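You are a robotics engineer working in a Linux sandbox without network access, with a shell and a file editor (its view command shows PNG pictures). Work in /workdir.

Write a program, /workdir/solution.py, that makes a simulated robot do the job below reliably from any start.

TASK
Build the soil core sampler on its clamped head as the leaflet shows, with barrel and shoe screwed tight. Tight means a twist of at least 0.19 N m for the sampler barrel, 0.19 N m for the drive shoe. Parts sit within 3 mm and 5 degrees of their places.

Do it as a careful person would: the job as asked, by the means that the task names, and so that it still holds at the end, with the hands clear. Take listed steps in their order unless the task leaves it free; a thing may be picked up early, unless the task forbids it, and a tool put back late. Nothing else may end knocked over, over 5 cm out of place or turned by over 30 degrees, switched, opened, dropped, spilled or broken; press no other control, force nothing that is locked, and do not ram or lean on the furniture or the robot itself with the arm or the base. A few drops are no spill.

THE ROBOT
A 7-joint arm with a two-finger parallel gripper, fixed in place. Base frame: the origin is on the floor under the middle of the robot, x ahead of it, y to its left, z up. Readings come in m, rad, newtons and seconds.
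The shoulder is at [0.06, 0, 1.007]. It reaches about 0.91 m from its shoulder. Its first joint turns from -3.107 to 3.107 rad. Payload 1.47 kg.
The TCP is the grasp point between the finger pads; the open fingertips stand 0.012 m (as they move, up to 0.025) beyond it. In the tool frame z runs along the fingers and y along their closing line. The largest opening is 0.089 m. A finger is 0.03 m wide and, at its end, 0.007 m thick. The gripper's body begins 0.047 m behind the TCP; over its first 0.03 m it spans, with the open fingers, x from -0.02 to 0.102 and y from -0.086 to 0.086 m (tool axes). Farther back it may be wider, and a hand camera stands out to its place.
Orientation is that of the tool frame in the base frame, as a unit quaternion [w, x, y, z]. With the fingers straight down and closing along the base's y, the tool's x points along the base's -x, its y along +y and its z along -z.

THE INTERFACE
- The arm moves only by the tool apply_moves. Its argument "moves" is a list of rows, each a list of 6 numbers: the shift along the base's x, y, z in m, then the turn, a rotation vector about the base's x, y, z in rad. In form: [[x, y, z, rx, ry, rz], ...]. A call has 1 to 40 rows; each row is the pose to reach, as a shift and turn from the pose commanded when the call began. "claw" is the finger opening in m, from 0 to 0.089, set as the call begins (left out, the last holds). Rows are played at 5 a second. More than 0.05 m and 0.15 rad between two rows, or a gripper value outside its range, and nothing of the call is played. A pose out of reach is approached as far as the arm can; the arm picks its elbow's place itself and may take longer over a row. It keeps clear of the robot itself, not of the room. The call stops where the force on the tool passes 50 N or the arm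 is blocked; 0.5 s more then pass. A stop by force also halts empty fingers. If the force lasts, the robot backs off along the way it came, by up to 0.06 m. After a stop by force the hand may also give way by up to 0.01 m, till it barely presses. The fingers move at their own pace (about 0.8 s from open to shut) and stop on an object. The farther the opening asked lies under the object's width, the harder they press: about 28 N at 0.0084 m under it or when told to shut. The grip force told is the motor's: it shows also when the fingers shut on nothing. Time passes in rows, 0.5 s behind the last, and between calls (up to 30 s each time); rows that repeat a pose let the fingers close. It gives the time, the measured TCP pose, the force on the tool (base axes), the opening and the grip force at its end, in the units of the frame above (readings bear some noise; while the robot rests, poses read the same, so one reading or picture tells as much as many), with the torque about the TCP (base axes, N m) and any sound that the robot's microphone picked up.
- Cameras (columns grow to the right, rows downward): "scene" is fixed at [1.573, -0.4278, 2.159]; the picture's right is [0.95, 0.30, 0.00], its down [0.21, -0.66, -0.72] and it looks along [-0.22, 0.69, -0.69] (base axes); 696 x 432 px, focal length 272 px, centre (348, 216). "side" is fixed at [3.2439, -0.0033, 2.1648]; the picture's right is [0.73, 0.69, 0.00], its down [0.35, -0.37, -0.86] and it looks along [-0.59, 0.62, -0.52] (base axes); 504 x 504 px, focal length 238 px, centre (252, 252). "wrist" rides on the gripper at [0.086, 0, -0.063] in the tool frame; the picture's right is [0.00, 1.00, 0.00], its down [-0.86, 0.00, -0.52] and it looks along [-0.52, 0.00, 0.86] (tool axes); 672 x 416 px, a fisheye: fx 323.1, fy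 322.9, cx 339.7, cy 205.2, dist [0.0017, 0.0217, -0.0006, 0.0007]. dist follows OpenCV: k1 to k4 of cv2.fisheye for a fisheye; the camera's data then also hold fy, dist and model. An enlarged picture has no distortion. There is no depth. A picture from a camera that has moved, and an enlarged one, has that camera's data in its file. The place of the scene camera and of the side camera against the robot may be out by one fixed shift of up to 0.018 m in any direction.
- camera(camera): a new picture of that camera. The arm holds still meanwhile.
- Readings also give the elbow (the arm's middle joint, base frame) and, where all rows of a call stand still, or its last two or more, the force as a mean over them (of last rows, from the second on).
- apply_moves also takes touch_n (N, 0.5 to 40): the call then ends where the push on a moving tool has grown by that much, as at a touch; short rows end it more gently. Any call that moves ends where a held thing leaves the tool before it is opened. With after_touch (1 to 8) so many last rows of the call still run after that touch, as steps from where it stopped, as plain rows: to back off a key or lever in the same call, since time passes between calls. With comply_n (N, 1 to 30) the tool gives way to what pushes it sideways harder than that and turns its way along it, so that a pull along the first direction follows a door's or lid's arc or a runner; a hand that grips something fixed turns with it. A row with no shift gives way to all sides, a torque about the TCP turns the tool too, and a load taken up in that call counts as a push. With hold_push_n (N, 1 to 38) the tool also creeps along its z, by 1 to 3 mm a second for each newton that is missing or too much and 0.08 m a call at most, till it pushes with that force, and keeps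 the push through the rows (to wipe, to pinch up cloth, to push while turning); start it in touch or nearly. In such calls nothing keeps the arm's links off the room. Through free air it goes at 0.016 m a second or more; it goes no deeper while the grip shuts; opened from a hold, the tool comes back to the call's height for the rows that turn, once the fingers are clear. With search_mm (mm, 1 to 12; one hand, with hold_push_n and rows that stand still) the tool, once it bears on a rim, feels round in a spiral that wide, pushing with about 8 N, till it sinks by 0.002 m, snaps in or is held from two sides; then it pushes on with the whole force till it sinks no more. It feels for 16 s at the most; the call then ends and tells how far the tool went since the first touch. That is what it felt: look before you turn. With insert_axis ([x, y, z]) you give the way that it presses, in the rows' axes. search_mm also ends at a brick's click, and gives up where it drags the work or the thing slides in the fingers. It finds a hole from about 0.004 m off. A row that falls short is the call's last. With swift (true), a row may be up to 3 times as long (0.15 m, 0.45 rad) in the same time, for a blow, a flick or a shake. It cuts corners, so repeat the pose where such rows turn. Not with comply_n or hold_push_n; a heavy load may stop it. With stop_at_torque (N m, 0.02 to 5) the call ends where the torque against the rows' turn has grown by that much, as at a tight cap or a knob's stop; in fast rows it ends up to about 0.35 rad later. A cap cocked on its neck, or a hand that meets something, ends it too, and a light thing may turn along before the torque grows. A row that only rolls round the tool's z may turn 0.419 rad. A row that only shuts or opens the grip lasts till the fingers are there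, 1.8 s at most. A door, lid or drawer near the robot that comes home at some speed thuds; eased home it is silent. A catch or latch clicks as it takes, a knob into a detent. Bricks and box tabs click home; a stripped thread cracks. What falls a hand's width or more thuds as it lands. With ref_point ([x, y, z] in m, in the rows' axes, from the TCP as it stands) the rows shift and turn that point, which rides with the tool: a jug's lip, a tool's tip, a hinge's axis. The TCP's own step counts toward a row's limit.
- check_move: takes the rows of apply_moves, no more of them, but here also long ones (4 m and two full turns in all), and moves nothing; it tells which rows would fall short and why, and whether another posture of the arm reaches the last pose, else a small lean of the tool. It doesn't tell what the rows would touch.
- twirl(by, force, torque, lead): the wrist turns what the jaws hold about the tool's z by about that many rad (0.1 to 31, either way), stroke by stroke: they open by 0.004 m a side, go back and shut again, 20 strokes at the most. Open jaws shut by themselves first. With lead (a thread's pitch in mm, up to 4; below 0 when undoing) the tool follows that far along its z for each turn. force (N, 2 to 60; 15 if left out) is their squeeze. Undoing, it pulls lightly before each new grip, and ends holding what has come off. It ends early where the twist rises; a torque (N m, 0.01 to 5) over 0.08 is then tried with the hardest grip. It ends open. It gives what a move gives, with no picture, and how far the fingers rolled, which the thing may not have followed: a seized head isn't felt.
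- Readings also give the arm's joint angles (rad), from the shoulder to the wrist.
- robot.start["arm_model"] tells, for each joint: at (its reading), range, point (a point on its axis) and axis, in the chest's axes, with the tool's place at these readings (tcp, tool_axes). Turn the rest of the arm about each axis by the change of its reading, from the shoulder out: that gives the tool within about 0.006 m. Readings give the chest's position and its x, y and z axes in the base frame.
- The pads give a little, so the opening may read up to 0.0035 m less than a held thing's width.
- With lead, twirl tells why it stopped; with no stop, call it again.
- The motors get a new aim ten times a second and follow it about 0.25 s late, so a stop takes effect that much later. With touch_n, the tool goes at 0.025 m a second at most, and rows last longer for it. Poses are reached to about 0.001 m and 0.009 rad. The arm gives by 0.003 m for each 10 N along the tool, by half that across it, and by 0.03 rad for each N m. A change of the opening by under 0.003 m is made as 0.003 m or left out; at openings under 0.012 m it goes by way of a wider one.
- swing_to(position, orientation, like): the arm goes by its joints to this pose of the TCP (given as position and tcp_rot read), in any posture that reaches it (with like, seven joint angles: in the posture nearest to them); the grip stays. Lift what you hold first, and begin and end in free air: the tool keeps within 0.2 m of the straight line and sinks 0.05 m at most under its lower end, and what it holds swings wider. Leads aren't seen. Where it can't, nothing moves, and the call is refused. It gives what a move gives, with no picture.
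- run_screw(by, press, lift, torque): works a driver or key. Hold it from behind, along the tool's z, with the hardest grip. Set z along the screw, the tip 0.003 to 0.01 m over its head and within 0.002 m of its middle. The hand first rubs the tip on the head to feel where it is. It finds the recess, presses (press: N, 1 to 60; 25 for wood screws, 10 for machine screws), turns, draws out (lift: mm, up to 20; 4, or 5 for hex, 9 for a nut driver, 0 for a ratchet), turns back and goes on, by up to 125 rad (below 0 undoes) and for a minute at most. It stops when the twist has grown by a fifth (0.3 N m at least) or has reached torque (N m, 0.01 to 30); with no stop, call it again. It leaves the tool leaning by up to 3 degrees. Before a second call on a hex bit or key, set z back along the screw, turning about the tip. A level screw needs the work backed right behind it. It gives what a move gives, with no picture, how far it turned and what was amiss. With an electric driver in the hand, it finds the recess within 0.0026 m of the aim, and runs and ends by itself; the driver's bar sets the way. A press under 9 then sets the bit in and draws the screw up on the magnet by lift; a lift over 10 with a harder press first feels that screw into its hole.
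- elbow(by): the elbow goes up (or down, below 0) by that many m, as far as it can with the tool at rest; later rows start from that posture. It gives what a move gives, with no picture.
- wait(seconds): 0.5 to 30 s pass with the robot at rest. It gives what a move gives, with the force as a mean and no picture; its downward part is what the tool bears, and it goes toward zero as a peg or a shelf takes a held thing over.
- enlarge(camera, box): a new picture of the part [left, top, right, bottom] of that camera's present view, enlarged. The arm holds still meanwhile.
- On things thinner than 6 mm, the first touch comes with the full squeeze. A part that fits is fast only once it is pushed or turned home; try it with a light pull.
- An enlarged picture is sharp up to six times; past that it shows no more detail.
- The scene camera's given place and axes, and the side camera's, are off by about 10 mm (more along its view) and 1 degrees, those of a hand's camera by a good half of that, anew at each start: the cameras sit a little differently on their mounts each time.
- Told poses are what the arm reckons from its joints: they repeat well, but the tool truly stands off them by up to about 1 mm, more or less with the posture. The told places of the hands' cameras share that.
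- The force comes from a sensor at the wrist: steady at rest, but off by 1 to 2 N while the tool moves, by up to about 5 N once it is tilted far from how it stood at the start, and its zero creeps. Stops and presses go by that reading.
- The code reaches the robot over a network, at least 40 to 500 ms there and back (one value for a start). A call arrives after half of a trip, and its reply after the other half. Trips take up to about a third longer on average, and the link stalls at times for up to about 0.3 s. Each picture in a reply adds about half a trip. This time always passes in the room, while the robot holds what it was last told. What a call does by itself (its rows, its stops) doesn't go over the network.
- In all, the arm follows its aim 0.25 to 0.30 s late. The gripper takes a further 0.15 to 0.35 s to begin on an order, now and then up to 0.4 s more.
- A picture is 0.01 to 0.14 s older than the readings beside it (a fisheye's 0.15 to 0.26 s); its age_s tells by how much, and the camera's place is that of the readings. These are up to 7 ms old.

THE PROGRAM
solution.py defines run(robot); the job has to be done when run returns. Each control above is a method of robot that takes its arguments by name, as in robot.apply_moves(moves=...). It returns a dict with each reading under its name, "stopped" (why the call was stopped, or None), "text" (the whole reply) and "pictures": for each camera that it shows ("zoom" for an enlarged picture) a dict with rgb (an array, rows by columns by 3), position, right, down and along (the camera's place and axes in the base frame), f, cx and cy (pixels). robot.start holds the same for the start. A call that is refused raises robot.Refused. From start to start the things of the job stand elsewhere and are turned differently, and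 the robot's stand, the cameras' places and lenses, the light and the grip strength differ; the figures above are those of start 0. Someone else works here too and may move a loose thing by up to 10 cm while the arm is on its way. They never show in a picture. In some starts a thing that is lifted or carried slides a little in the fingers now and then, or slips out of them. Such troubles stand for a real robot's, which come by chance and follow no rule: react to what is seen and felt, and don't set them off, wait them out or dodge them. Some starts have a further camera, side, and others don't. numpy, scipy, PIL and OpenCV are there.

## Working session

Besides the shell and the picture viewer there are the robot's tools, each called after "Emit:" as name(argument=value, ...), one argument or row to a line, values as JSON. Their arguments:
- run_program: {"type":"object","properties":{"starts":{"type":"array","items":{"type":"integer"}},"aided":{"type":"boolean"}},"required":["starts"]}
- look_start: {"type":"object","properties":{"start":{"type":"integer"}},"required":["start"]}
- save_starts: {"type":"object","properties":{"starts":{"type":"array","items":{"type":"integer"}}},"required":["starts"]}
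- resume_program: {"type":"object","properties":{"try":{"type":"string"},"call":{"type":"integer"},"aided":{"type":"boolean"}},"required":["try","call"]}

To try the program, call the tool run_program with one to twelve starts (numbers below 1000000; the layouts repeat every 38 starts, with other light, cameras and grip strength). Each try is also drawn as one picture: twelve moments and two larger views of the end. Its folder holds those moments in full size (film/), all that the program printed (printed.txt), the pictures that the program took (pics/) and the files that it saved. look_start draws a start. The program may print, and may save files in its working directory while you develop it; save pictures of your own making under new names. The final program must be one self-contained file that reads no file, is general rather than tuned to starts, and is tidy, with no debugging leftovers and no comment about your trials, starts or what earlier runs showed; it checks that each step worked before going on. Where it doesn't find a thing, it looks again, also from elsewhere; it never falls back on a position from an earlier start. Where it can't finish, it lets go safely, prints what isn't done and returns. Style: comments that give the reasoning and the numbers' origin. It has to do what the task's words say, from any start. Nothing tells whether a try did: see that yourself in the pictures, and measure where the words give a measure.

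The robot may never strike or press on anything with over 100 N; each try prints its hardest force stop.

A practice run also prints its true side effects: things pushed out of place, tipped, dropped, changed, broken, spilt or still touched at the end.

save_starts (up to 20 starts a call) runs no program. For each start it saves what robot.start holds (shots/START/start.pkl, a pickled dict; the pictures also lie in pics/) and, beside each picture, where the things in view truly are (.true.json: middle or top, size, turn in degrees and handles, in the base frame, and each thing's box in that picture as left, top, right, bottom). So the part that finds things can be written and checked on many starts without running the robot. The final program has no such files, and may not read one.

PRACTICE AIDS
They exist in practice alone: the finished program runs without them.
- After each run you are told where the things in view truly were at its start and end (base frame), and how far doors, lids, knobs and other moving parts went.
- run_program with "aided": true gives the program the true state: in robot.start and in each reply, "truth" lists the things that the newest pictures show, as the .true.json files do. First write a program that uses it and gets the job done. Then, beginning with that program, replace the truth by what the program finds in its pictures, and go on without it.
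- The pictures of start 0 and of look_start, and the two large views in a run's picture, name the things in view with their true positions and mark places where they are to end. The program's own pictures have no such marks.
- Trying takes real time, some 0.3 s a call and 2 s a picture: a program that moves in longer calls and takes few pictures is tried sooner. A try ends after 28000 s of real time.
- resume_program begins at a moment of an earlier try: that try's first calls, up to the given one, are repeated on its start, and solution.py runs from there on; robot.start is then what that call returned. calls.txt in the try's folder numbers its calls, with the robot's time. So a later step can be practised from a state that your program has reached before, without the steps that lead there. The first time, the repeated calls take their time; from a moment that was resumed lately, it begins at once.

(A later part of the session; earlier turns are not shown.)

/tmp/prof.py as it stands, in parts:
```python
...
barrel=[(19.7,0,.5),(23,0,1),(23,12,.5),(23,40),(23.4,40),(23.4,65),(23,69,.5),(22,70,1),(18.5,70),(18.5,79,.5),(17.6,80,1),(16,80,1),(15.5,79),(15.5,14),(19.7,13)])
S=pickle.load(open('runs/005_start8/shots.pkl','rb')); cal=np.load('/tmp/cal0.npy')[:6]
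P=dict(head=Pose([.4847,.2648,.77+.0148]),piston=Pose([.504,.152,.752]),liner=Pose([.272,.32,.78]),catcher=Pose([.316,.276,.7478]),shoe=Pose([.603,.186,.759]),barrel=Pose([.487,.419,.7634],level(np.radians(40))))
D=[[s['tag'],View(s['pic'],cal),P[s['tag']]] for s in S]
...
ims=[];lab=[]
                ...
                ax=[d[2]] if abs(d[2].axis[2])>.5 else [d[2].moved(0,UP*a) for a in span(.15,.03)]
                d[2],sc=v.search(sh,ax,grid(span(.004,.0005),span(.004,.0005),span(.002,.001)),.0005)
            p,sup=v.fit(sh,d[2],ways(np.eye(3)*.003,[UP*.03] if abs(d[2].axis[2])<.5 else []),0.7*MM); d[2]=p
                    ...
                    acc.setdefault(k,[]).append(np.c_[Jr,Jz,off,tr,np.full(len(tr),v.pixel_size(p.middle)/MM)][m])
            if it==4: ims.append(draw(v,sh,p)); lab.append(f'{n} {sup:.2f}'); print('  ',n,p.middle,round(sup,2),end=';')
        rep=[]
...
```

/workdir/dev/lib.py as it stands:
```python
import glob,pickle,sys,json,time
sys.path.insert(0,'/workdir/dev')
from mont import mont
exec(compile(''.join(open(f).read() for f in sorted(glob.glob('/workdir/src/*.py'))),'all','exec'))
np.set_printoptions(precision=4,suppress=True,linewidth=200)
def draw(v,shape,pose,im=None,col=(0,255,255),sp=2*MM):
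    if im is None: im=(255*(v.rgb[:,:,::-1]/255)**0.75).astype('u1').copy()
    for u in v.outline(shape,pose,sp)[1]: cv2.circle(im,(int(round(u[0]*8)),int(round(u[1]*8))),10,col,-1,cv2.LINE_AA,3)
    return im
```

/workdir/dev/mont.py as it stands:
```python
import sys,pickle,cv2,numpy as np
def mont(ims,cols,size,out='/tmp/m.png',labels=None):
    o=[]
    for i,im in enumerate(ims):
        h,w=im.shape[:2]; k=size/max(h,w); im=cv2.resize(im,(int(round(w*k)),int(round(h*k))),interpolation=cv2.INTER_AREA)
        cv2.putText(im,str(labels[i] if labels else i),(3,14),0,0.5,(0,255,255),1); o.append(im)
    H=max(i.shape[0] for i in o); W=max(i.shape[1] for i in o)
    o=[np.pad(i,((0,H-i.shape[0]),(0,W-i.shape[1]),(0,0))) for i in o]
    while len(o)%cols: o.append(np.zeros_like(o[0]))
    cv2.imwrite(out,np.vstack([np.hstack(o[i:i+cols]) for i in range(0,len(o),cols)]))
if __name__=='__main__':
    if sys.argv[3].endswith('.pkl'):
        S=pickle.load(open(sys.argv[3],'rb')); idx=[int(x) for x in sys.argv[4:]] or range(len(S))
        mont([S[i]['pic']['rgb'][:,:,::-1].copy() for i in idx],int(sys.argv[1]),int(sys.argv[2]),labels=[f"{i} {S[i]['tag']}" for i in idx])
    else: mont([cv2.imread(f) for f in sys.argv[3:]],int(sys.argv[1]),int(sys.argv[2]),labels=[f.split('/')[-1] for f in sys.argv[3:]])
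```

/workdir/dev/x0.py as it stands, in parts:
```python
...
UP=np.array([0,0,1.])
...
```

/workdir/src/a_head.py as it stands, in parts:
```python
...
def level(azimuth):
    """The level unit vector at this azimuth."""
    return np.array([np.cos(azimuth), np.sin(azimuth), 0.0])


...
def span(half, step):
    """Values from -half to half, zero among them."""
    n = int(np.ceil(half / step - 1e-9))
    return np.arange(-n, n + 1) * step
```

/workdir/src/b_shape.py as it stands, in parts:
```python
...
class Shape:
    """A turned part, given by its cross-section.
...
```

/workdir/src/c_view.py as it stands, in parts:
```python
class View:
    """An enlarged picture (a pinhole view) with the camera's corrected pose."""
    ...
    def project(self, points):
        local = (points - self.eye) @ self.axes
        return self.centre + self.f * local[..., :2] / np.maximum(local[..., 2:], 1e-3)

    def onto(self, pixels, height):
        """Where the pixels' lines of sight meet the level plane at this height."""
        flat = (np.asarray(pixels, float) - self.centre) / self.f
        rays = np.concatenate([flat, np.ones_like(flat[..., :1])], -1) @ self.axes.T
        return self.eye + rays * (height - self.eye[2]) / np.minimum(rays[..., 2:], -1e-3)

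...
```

View /tmp/m.png

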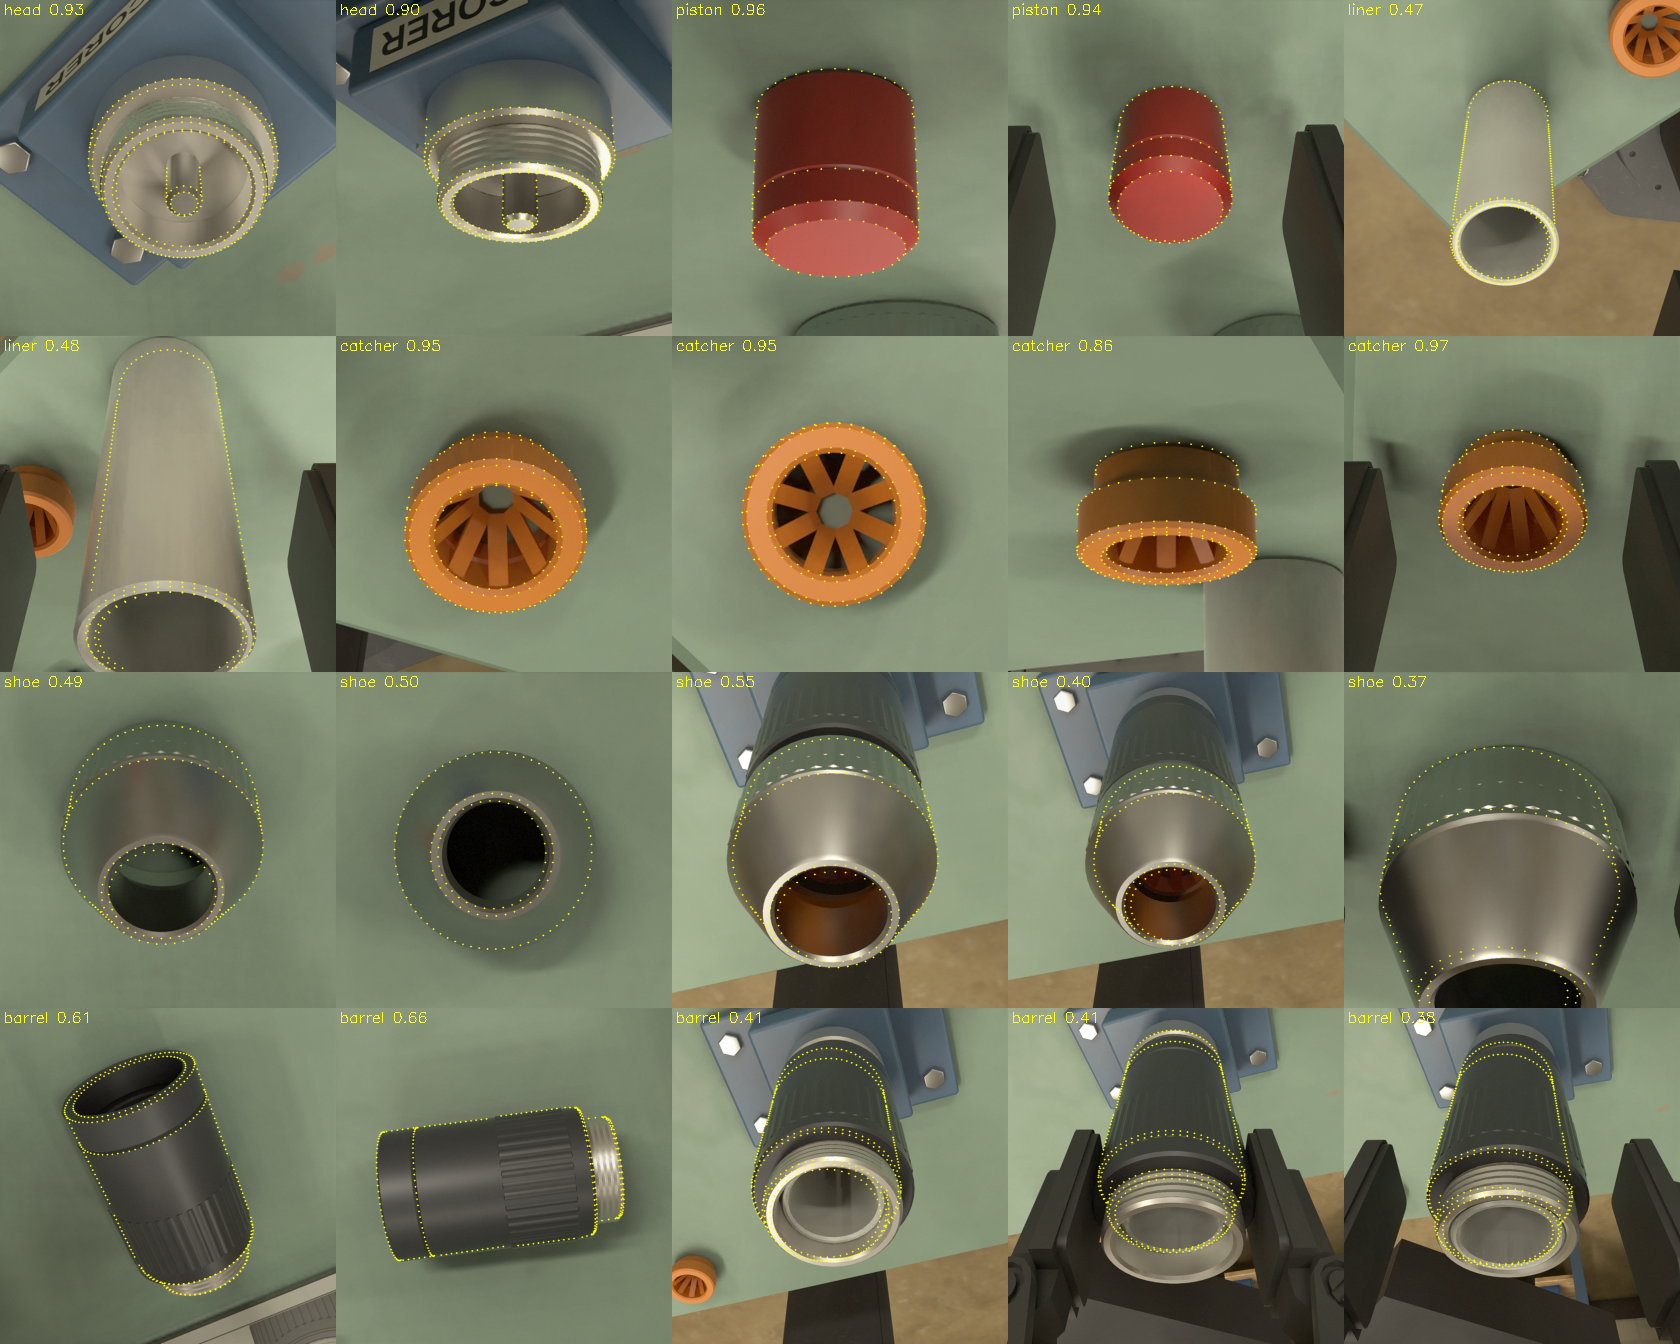

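```bash
cd /workdir; python3 - <<'E'
s=open('/tmp/prof.py').read()
a=s.index('O=dict('); b=s.index("S=pickle.load(open('runs/005")
s=s[:a]+'''O=dict(
head=[(0,0),(22.5,0),(22.5,11.4,.5),(21.5,12.4,.5),(19,12.4),(19,22),(18.8,23,.5),(18,24,1),(16.1,24,1),(15.3,23.2,.5),(15.3,12),(4,12),(4,27.4,.7),(3,28.4,1),(0,28.4)],
piston=[(0,0),(12.3,0,1),(12.3,17,.5),(12.3,22,1),(10.3,24,1),(0,24)],
liner=[(12.8,0),(15,0,1),(15,79.5,1),(14.5,80,.5),(13.3,80,1),(12.8,79.5,.5)],
catcher=[(10,0),(12.2,0,1),(12.2,7.5),(15,7.5,1),(15,14.7,1),(14.2,15.5,1),(10.8,15.5,1),(10,14.7,.5)],
shoe=[(19,0),(23.4,0,1),(23.4,17,.5),(23,18.5,1),(14,38,1),(12,38,1),(11,37,.5),(11,25),(19,12)],
barrel=[(19.7,0,.5),(23,0,1),(23,12,.5),(23,40),(23.4,40),(23.4,65),(23,69,.5),(22,70,1),(19,70),(19,79,.5),(18,80,1),(16.1,80,1),(15.3,79.2,.5),(15.3,14),(19.7,13)])
'''+s[b:]
s=s.replace("cal=np.load('/tmp/cal0.npy')[:6]","cal=np.load('/tmp/cal0.npy')[:6]; cal[2]=0.0082").replace(".77+.0148",".77+.0142").replace("span(.002,.001)","span(.003,.001)")
s=s.replace("print('  ',n,p.middle,round(sup,2),end=';')","print(p.middle,round(sup,2),end=';')")
open('/tmp/prof.py','w').write(s)
E
python3 /tmp/prof.py
```

```text
[0.4855 0.2648 0.7851] 0.94;[0.4852 0.2649 0.7844] 0.97;[0.4848 0.2646 0.7846] 0.92;[0.4845 0.2645 0.784 ] 0.95;[0.4845 0.2649 0.7845] 0.97;[0.4844 0.265  0.7844] 0.96;[0.4844 0.2646 0.785 ] 0.84;[0.4847 0.2645 0.7842] 0.93;[0.4838 0.264  0.7831] 0.97;[0.4852 0.2649 0.7845] 0.91;
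head (22.52,11.36 dz-0.01 s0.95) (21.52,12.46 dz-0.01 s0.79) (18.76,23.00 dz-0.01 s0.64) (17.99,23.96 dz-0.01 s0.95) (16.13,23.95 dz-0.01 s0.98) (15.34,23.10 dz-0.01 s0.81) (3.99,27.43 dz-0.01 s0.85) (2.99,28.40 dz+0.06 s0.94)
[0.5047 0.1516 0.7529] 0.93;[0.504  0.152  0.7524] 1.0;[0.5057 0.152  0.7538] 0.98;[0.5055 0.1522 0.7529] 0.95;
piston (12.25,0.00 dz+0.07 s0.97) (12.53,17.02 dz+0.00 s0.79) (12.37,21.98 dz+0.00 s0.93) (10.38,24.00 dz+0.00 s0.92)
[0.2725 0.32   0.78  ] 0.61;[0.2726 0.3183 0.7749] 0.66;[0.272  0.3203 0.7801] 0.91;[0.2736 0.3203 0.781 ] 0.9;[0.4851 0.2656 0.8237] 0.92;
liner (15.02,0.00 dz+0.08 s0.55) (15.02,79.19 dz-0.02 s0.82) (14.33,80.00 dz+0.02 s0.60) (13.39,80.00 dz+0.06 s0.67) (12.72,79.14 dz-0.03 s0.73)
[0.3161 0.2741 0.7471] 0.96;[0.3171 0.2746 0.7489] 0.97;[0.3162 0.275  0.7483] 0.87;[0.4853 0.264  0.8646] 0.93;[0.3176 0.2757 0.7485] 0.98;
catcher (12.23,0.00 dz+0.04 s0.72) (15.12,7.40 dz-0.00 s0.89) (14.99,14.69 dz-0.00 s0.93) (14.20,15.50 dz+0.03 s0.89) (10.93,15.50 dz+0.01 s0.98) (10.11,14.67 dz-0.00 s0.83)
[0.6022 0.1848 0.7609] 0.71;[0.604  0.1838 0.7615] 0.88;[0.6024 0.1851 0.7603] 0.74;[0.4848 0.2644 0.8789] 0.83;[0.4857 0.2646 0.8739] 0.77;[0.604  0.186  0.7604] 0.77;
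shoe (23.28,0.00 dz+0.14 s0.76) (23.50,17.58 dz+0.14 s0.40) (23.35,19.34 dz+0.16 s0.68) (13.54,38.00 dz-0.02 s0.89) (12.07,38.00 dz-0.00 s0.96) (11.34,36.99 dz-0.00 s0.73)
[0.4869 0.4191 0.7644] 0.72;[0.4883 0.4181 0.7641] 0.74;[0.4879 0.4183 0.764 ] 0.81;[0.4857 0.2651 0.8313] 0.85;[0.4861 0.2641 0.8249] 0.82;[0.4851 0.2641 0.8296] 0.75;[0.4855 0.2642 0.8238] 0.81;
barrel (20.32,0.00 dz-0.00 s0.72) (22.87,0.00 dz+0.03 s0.67) (23.30,11.42 dz-0.02 s0.53) (23.05,69.26 dz-0.01 s0.81) (22.26,70.10 dz+0.00 s0.67) (18.87,78.44 dz-0.05 s0.45) (17.62,80.00 dz-0.03 s0.83) (15.94,80.00 dz+0.04 s0.61) (15.21,79.15 dz-0.01 s0.73)
```

View /tmp/m.png

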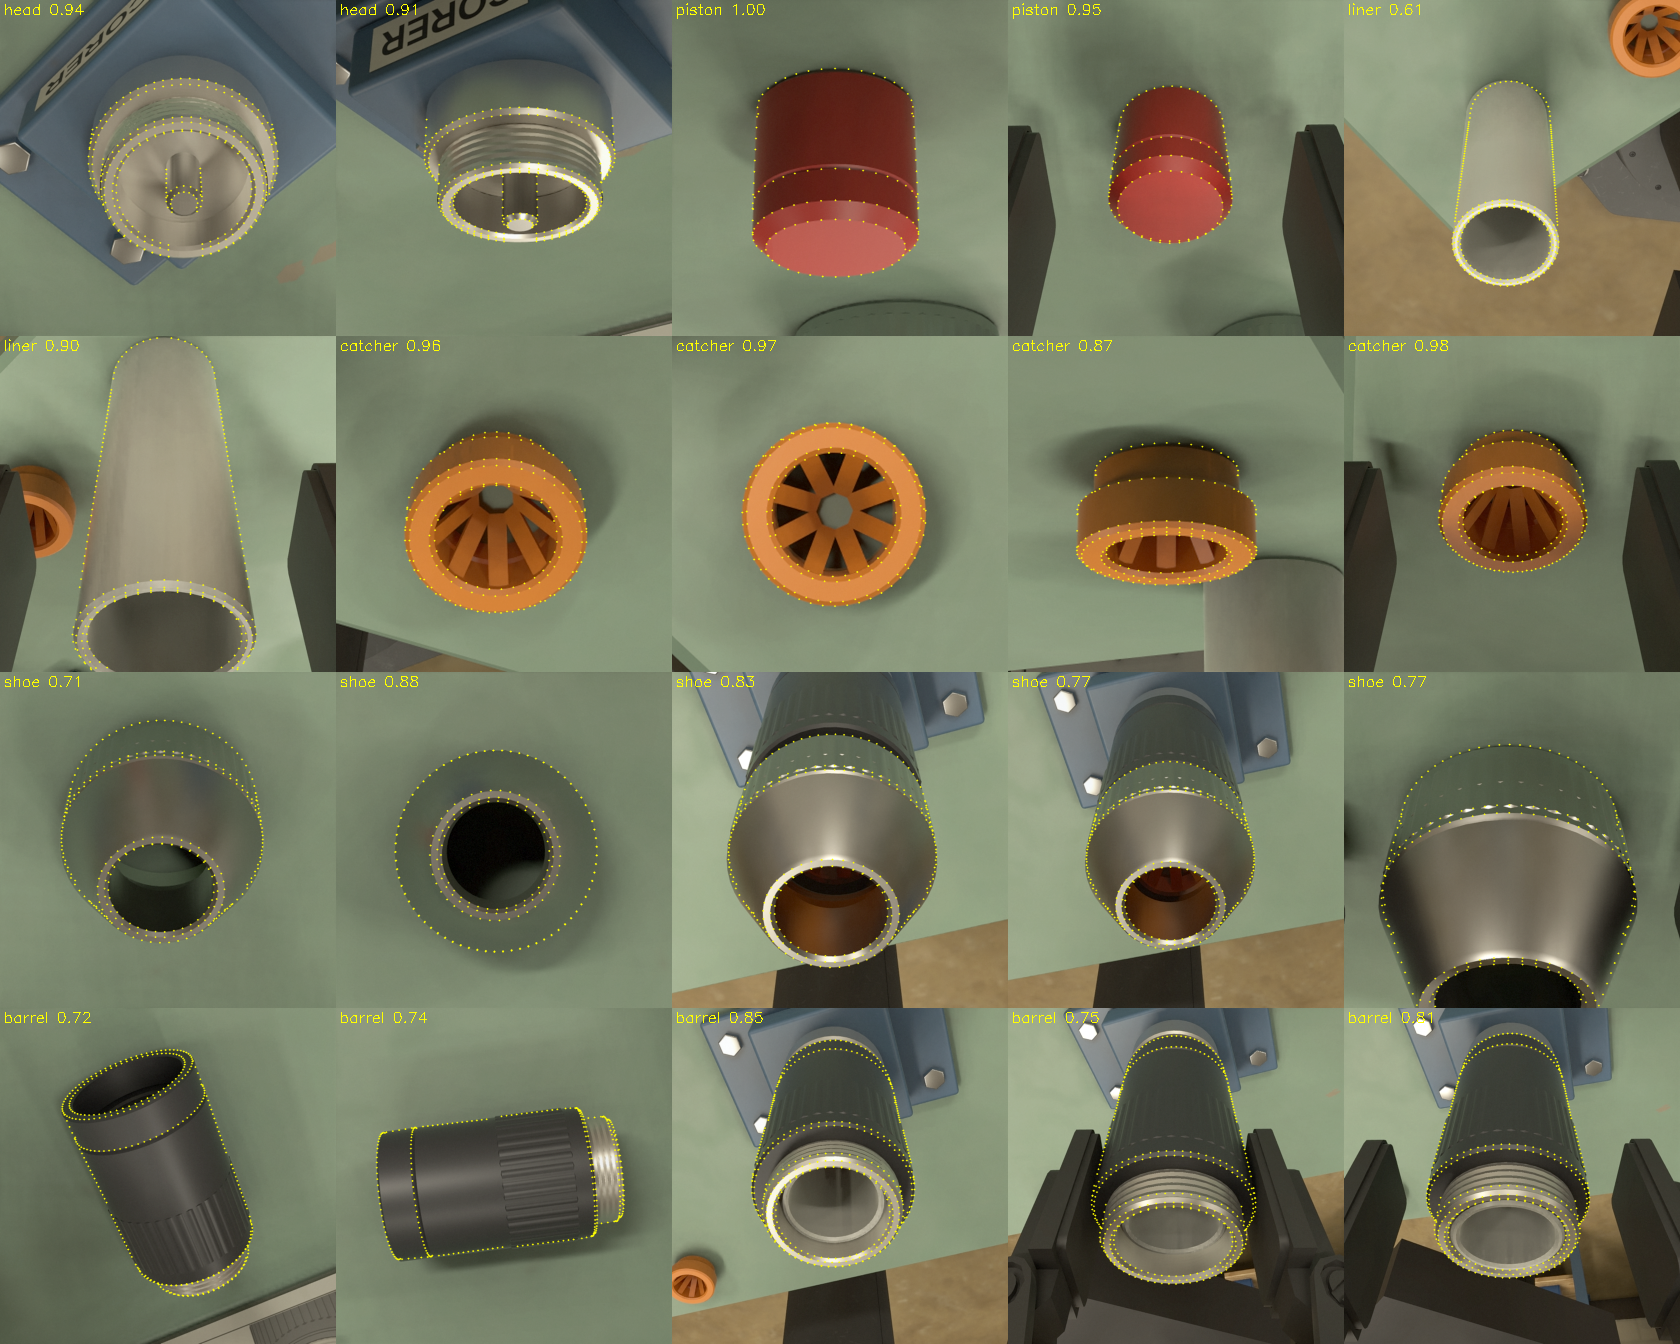

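```bash
cd /workdir
cat > src/d_parts.py <<'E'
# Cross-sections, measured in close pictures. The head's starts on the clamp block.
HEAD = Shape([(0, 0), (22.5, 0), (22.5, 11, 0.5), (21.5, 12, 0.5), (19, 12), (19, 22), (18.8, 23, 0.5),
              (18, 24, 1), (16.1, 24, 1), (15.3, 23.2, 0.5), (15.3, 12), (4, 12), (4, 27.5, 0.7),
              (3, 28.5, 1), (0, 28.5)])
SHAPES = {
    "piston": Shape([(4, 0), (12.3, 0, 1), (12.4, 17, 0.5), (12.35, 22, 1), (10.35, 24, 1), (0, 24),
                     (0, 17), (4, 17)]),
    "liner": Shape([(12.7, 0.8), (13.4, 0, 0.7), (15, 0, 1), (15, 79.2, 1), (14.3, 80, 0.7), (13.4, 80, 1),
                    (12.7, 79.2, 0.7)]),
    "barrel": Shape([(20.3, 0, 0.7), (22.9, 0, 1), (23.2, 11.4, 0.5), (23.1, 40), (23.4, 40), (23.4, 65),
                     (23.1, 69.2, 0.7), (22.3, 70, 1), (19, 70), (18.9, 78.5, 0.5), (17.7, 80, 1),
                     (16, 80, 1), (15.3, 79.2, 0.5), (15.3, 14), (19.5, 13), (19.5, 1)]),
    "catcher": Shape([(10.1, 0), (12.25, 0, 1), (12.25, 7.4), (15.05, 7.4, 1), (15, 14.7, 1), (14.2, 15.5, 1),
                      (10.9, 15.5, 1), (10.1, 14.7, 0.7)]),
    "shoe": Shape([(20.3, 0, 0.7), (23.3, 0, 1), (23.5, 17.6, 0.3), (23.35, 19.3, 1), (13.55, 38, 1),
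                   (12.1, 38, 1), (11.3, 37, 0.7), (11.3, 25), (19.5, 12), (19.5, 1)]),
}


E
cat > /tmp/col.py <<'E'
exec(open('/workdir/dev/lib.py').read())
F=sorted(glob.glob('runs/013_*/shots.pkl')); ims=[]
def tones(rgb):
    im=cv2.GaussianBlur(rgb,(0,0),1.0)+4
    L=np.log(im); a=L[...,0]-L[...,1]; b=L[...,2]-L[...,1]
    g=(a<-0.04)&(b<-0.04)&(im[...,1]>45)
    ref=np.array([np.median(x[g]) for x in (a,b,L[...,1])])
    return np.dstack([a,b,L[...,1]])-ref,ref
for f in F:
    s=pickle.load(open(f,'rb'))[0]; v=View(s['pic']); T,ref=tones(v.rgb); print(f[9:16],ref.round(2),end=' ')
    if f[9:16] in('start38','start43','start53','start67'):
        ims.append(np.clip(128+T[:480,:,0]*400,0,255).astype('u1')); ims.append(np.clip(128+T[:480,:,1]*400,0,255).astype('u1')); ims.append(np.clip(128+T[:480,:,2]*100,0,255).astype('u1'))
    for t in s['truth']:
        if t['name'].split()[-1] in('piston','catcher','barrel','idler'):
            u=v.project(np.array(t['centre'])).astype(int); P=T[max(0,u[1]-16):u[1]+16,max(0,u[0]-16):u[0]+16].reshape(-1,3)
            if len(P)>500:
                k=np.argsort(-P[:,0] if 'barrel' not in t['name'] else P[:,2])[:200]; print(t['name'].split()[-1][:4],np.median(P[k],0).round(2),end=' ')
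    print()
mont([cv2.applyColorMap(i,cv2.COLORMAP_TURBO) for i in ims],3,520)
E
python3 /tmp/col.py
```

```text
start38 [-0.14 -0.19  4.76] pist [ 1.2   0.09 -0.63] catc [ 0.88 -0.84 -0.97] barr [ 0.14  0.12 -1.22] 
start40 [-0.14 -0.14  5.  ] pist [ 0.91  0.1  -0.36] catc [ 0.81 -0.69 -0.85] barr [ 0.1   0.12 -0.97] 
start42 [-0.11 -0.2   5.12] pist [ 1.3   0.05 -0.85] catc [ 0.79 -0.66 -0.76] barr [ 0.12  0.11 -1.22] 
start43 [-0.16 -0.2   4.89] pist [ 1.1   0.09 -0.58] catc [ 0.81 -0.66 -0.73] barr [ 0.14  0.14 -1.1 ] 
start47 [-0.12 -0.23  5.  ] pist [ 1.3   0.06 -0.84] catc [ 0.81 -0.68 -0.73] barr [ 0.16  0.1  -1.37] 
start52 [-0.1  -0.25  5.16] pist [ 1.21  0.05 -0.84] catc [ 0.86 -0.83 -1.24] barr [ 0.08  0.07 -1.37] 
start53 [-0.1  -0.17  4.93] pist [ 0.95  0.11 -0.37] catc [ 0.83 -0.68 -0.74] barr [ 0.15  0.15 -1.03] 
start56 [-0.1  -0.19  5.02] pist [ 1.21  0.07 -0.7 ] catc [ 0.85 -0.83 -0.94] barr [ 0.08  0.08 -1.33] 
start61 [-0.13 -0.2   5.02] pist [ 0.96  0.1  -0.46] catc [ 0.83 -0.76 -1.04] barr [ 0.15  0.11 -1.25] 
start66 [-0.08 -0.25  4.79] pist [ 1.27  0.07 -0.82] catc [ 0.85 -0.72 -0.89] barr [ 0.12  0.13 -1.21] 
start67 [-0.1  -0.25  5.08] pist [ 1.    0.08 -0.54] catc [ 0.77 -0.62 -0.76] barr [ 0.13  0.12 -1.12] 
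start71 [-0.09 -0.24  4.77] pist [ 1.37  0.05 -0.91] catc [ 0.84 -0.82 -0.81] barr [ 0.17  0.13 -1.15] 
```

View /tmp/m.png

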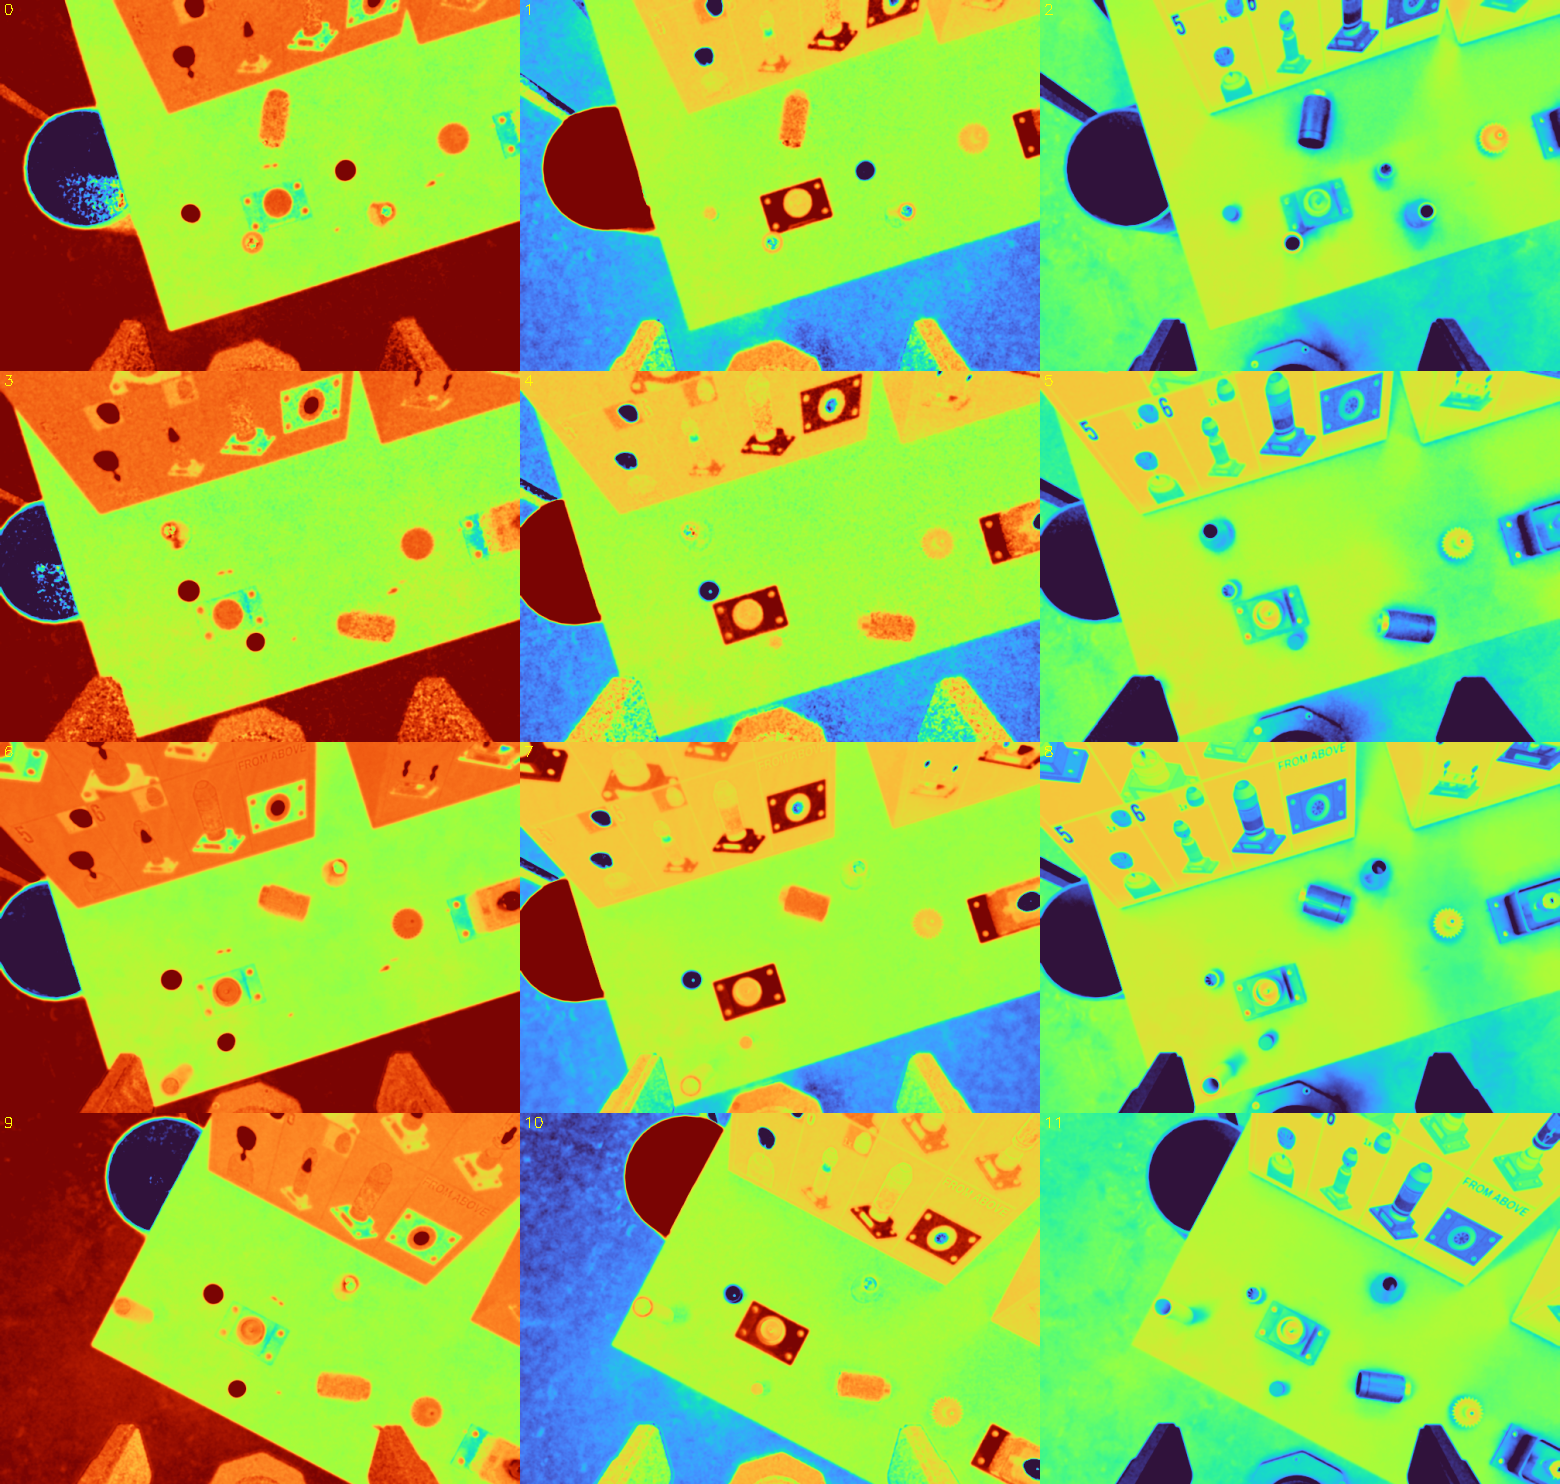

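```bash
cd /workdir; cat > /tmp/g.py <<'E'
exec(open('/workdir/dev/lib.py').read())
cal=np.array([.0025,.0013,.0082,.0086,-.006,.0066])
def ld(n):
    p=json.load(open(f'runs/004_start8/pics/{n}.json')); p['rgb']=cv2.imread(f'runs/004_start8/pics/{n}.png')[:,:,::-1]; return p
v=View(ld('003_zoom'),cal); H=np.array([.4847,.2648,0]); ax=level(-np.pi/4); B=np.array([ax,np.cross(UP,ax)]).T
for z in (.744,.746,.748): print('plate',z,((v.onto([(396,88),(608,293),(324,568),(112,405)],z)-H)@B*1000).round(1).tolist())
print('block',((v.onto([(330,210),(520,385),(358,538),(170,390)],.77)-H)@B*1000).round(1).tolist())
# leaflet corners from the scene zoom + wrist zooms
v=View(ld('001_zoom')); n=level(np.radians(49)); t=level(np.radians(-41)); c=np.array([.709,.466,0])
P=v.onto([(104,350),(556,391)],.742); print('bottom',(P-c)@t,(P-c)@n)
P=v.onto([(131,26),(588,47)],1.005); print('top',(P-c)@t,(P-c)@n)
for nme,px in (('009_zoom',[(1343-1190,1343-1172)]),('010_zoom',[(671-167,1343-1170)])):
    v=View(ld(nme),cal); P=v.onto(px,.742); print(nme,(P-c)@t,(P-c)@n)
v=View(ld('012_zoom'),cal); P=v.onto([(671-400,671-226),(671-650,671-223)],1.005); print('top',(P-c)@t,(P-c)@n)
E
python3 /tmp/g.py
```

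```text
plate 0.744 [[-55.0, -35.3], [-54.4, 33.5], [55.3, 34.1], [55.6, -35.4]]
plate 0.746 [[-55.5, -35.5], [-54.9, 33.0], [54.1, 33.6], [54.4, -35.5]]
plate 0.748 [[-56.0, -35.6], [-55.4, 32.4], [53.0, 33.0], [53.2, -35.6]]
block [[-31.6, -30.3], [-30.6, 27.7], [27.6, 27.4], [27.8, -29.7]]
bottom [-0.1987  0.2158] [-0.0911 -0.0956]
top [-0.1886  0.2186] [0.0353 0.0332]
009_zoom [0.212] [-0.0972]
010_zoom [-0.2123] [-0.0921]
top [-0.1087  0.0024] [0.0457 0.0505]
```

```bash
cd /workdir; ls; ls src dev runs
```

```text
dev
pics
runs
shots
solution.py
src
start0
dev:
lib.py
meas.py
mont.py
x0.py

runs:
003_start8
004_start8
005_start8
006_start8
007_start8
008_start8
009_start8
010_start8
011_start8
012_start8
013_start38
013_start40
013_start42
013_start43
013_start47
013_start52
013_start53
013_start56
013_start61
013_start66
013_start67
013_start71

src:
a_head.py
b_shape.py
c_view.py
d_parts.py
```

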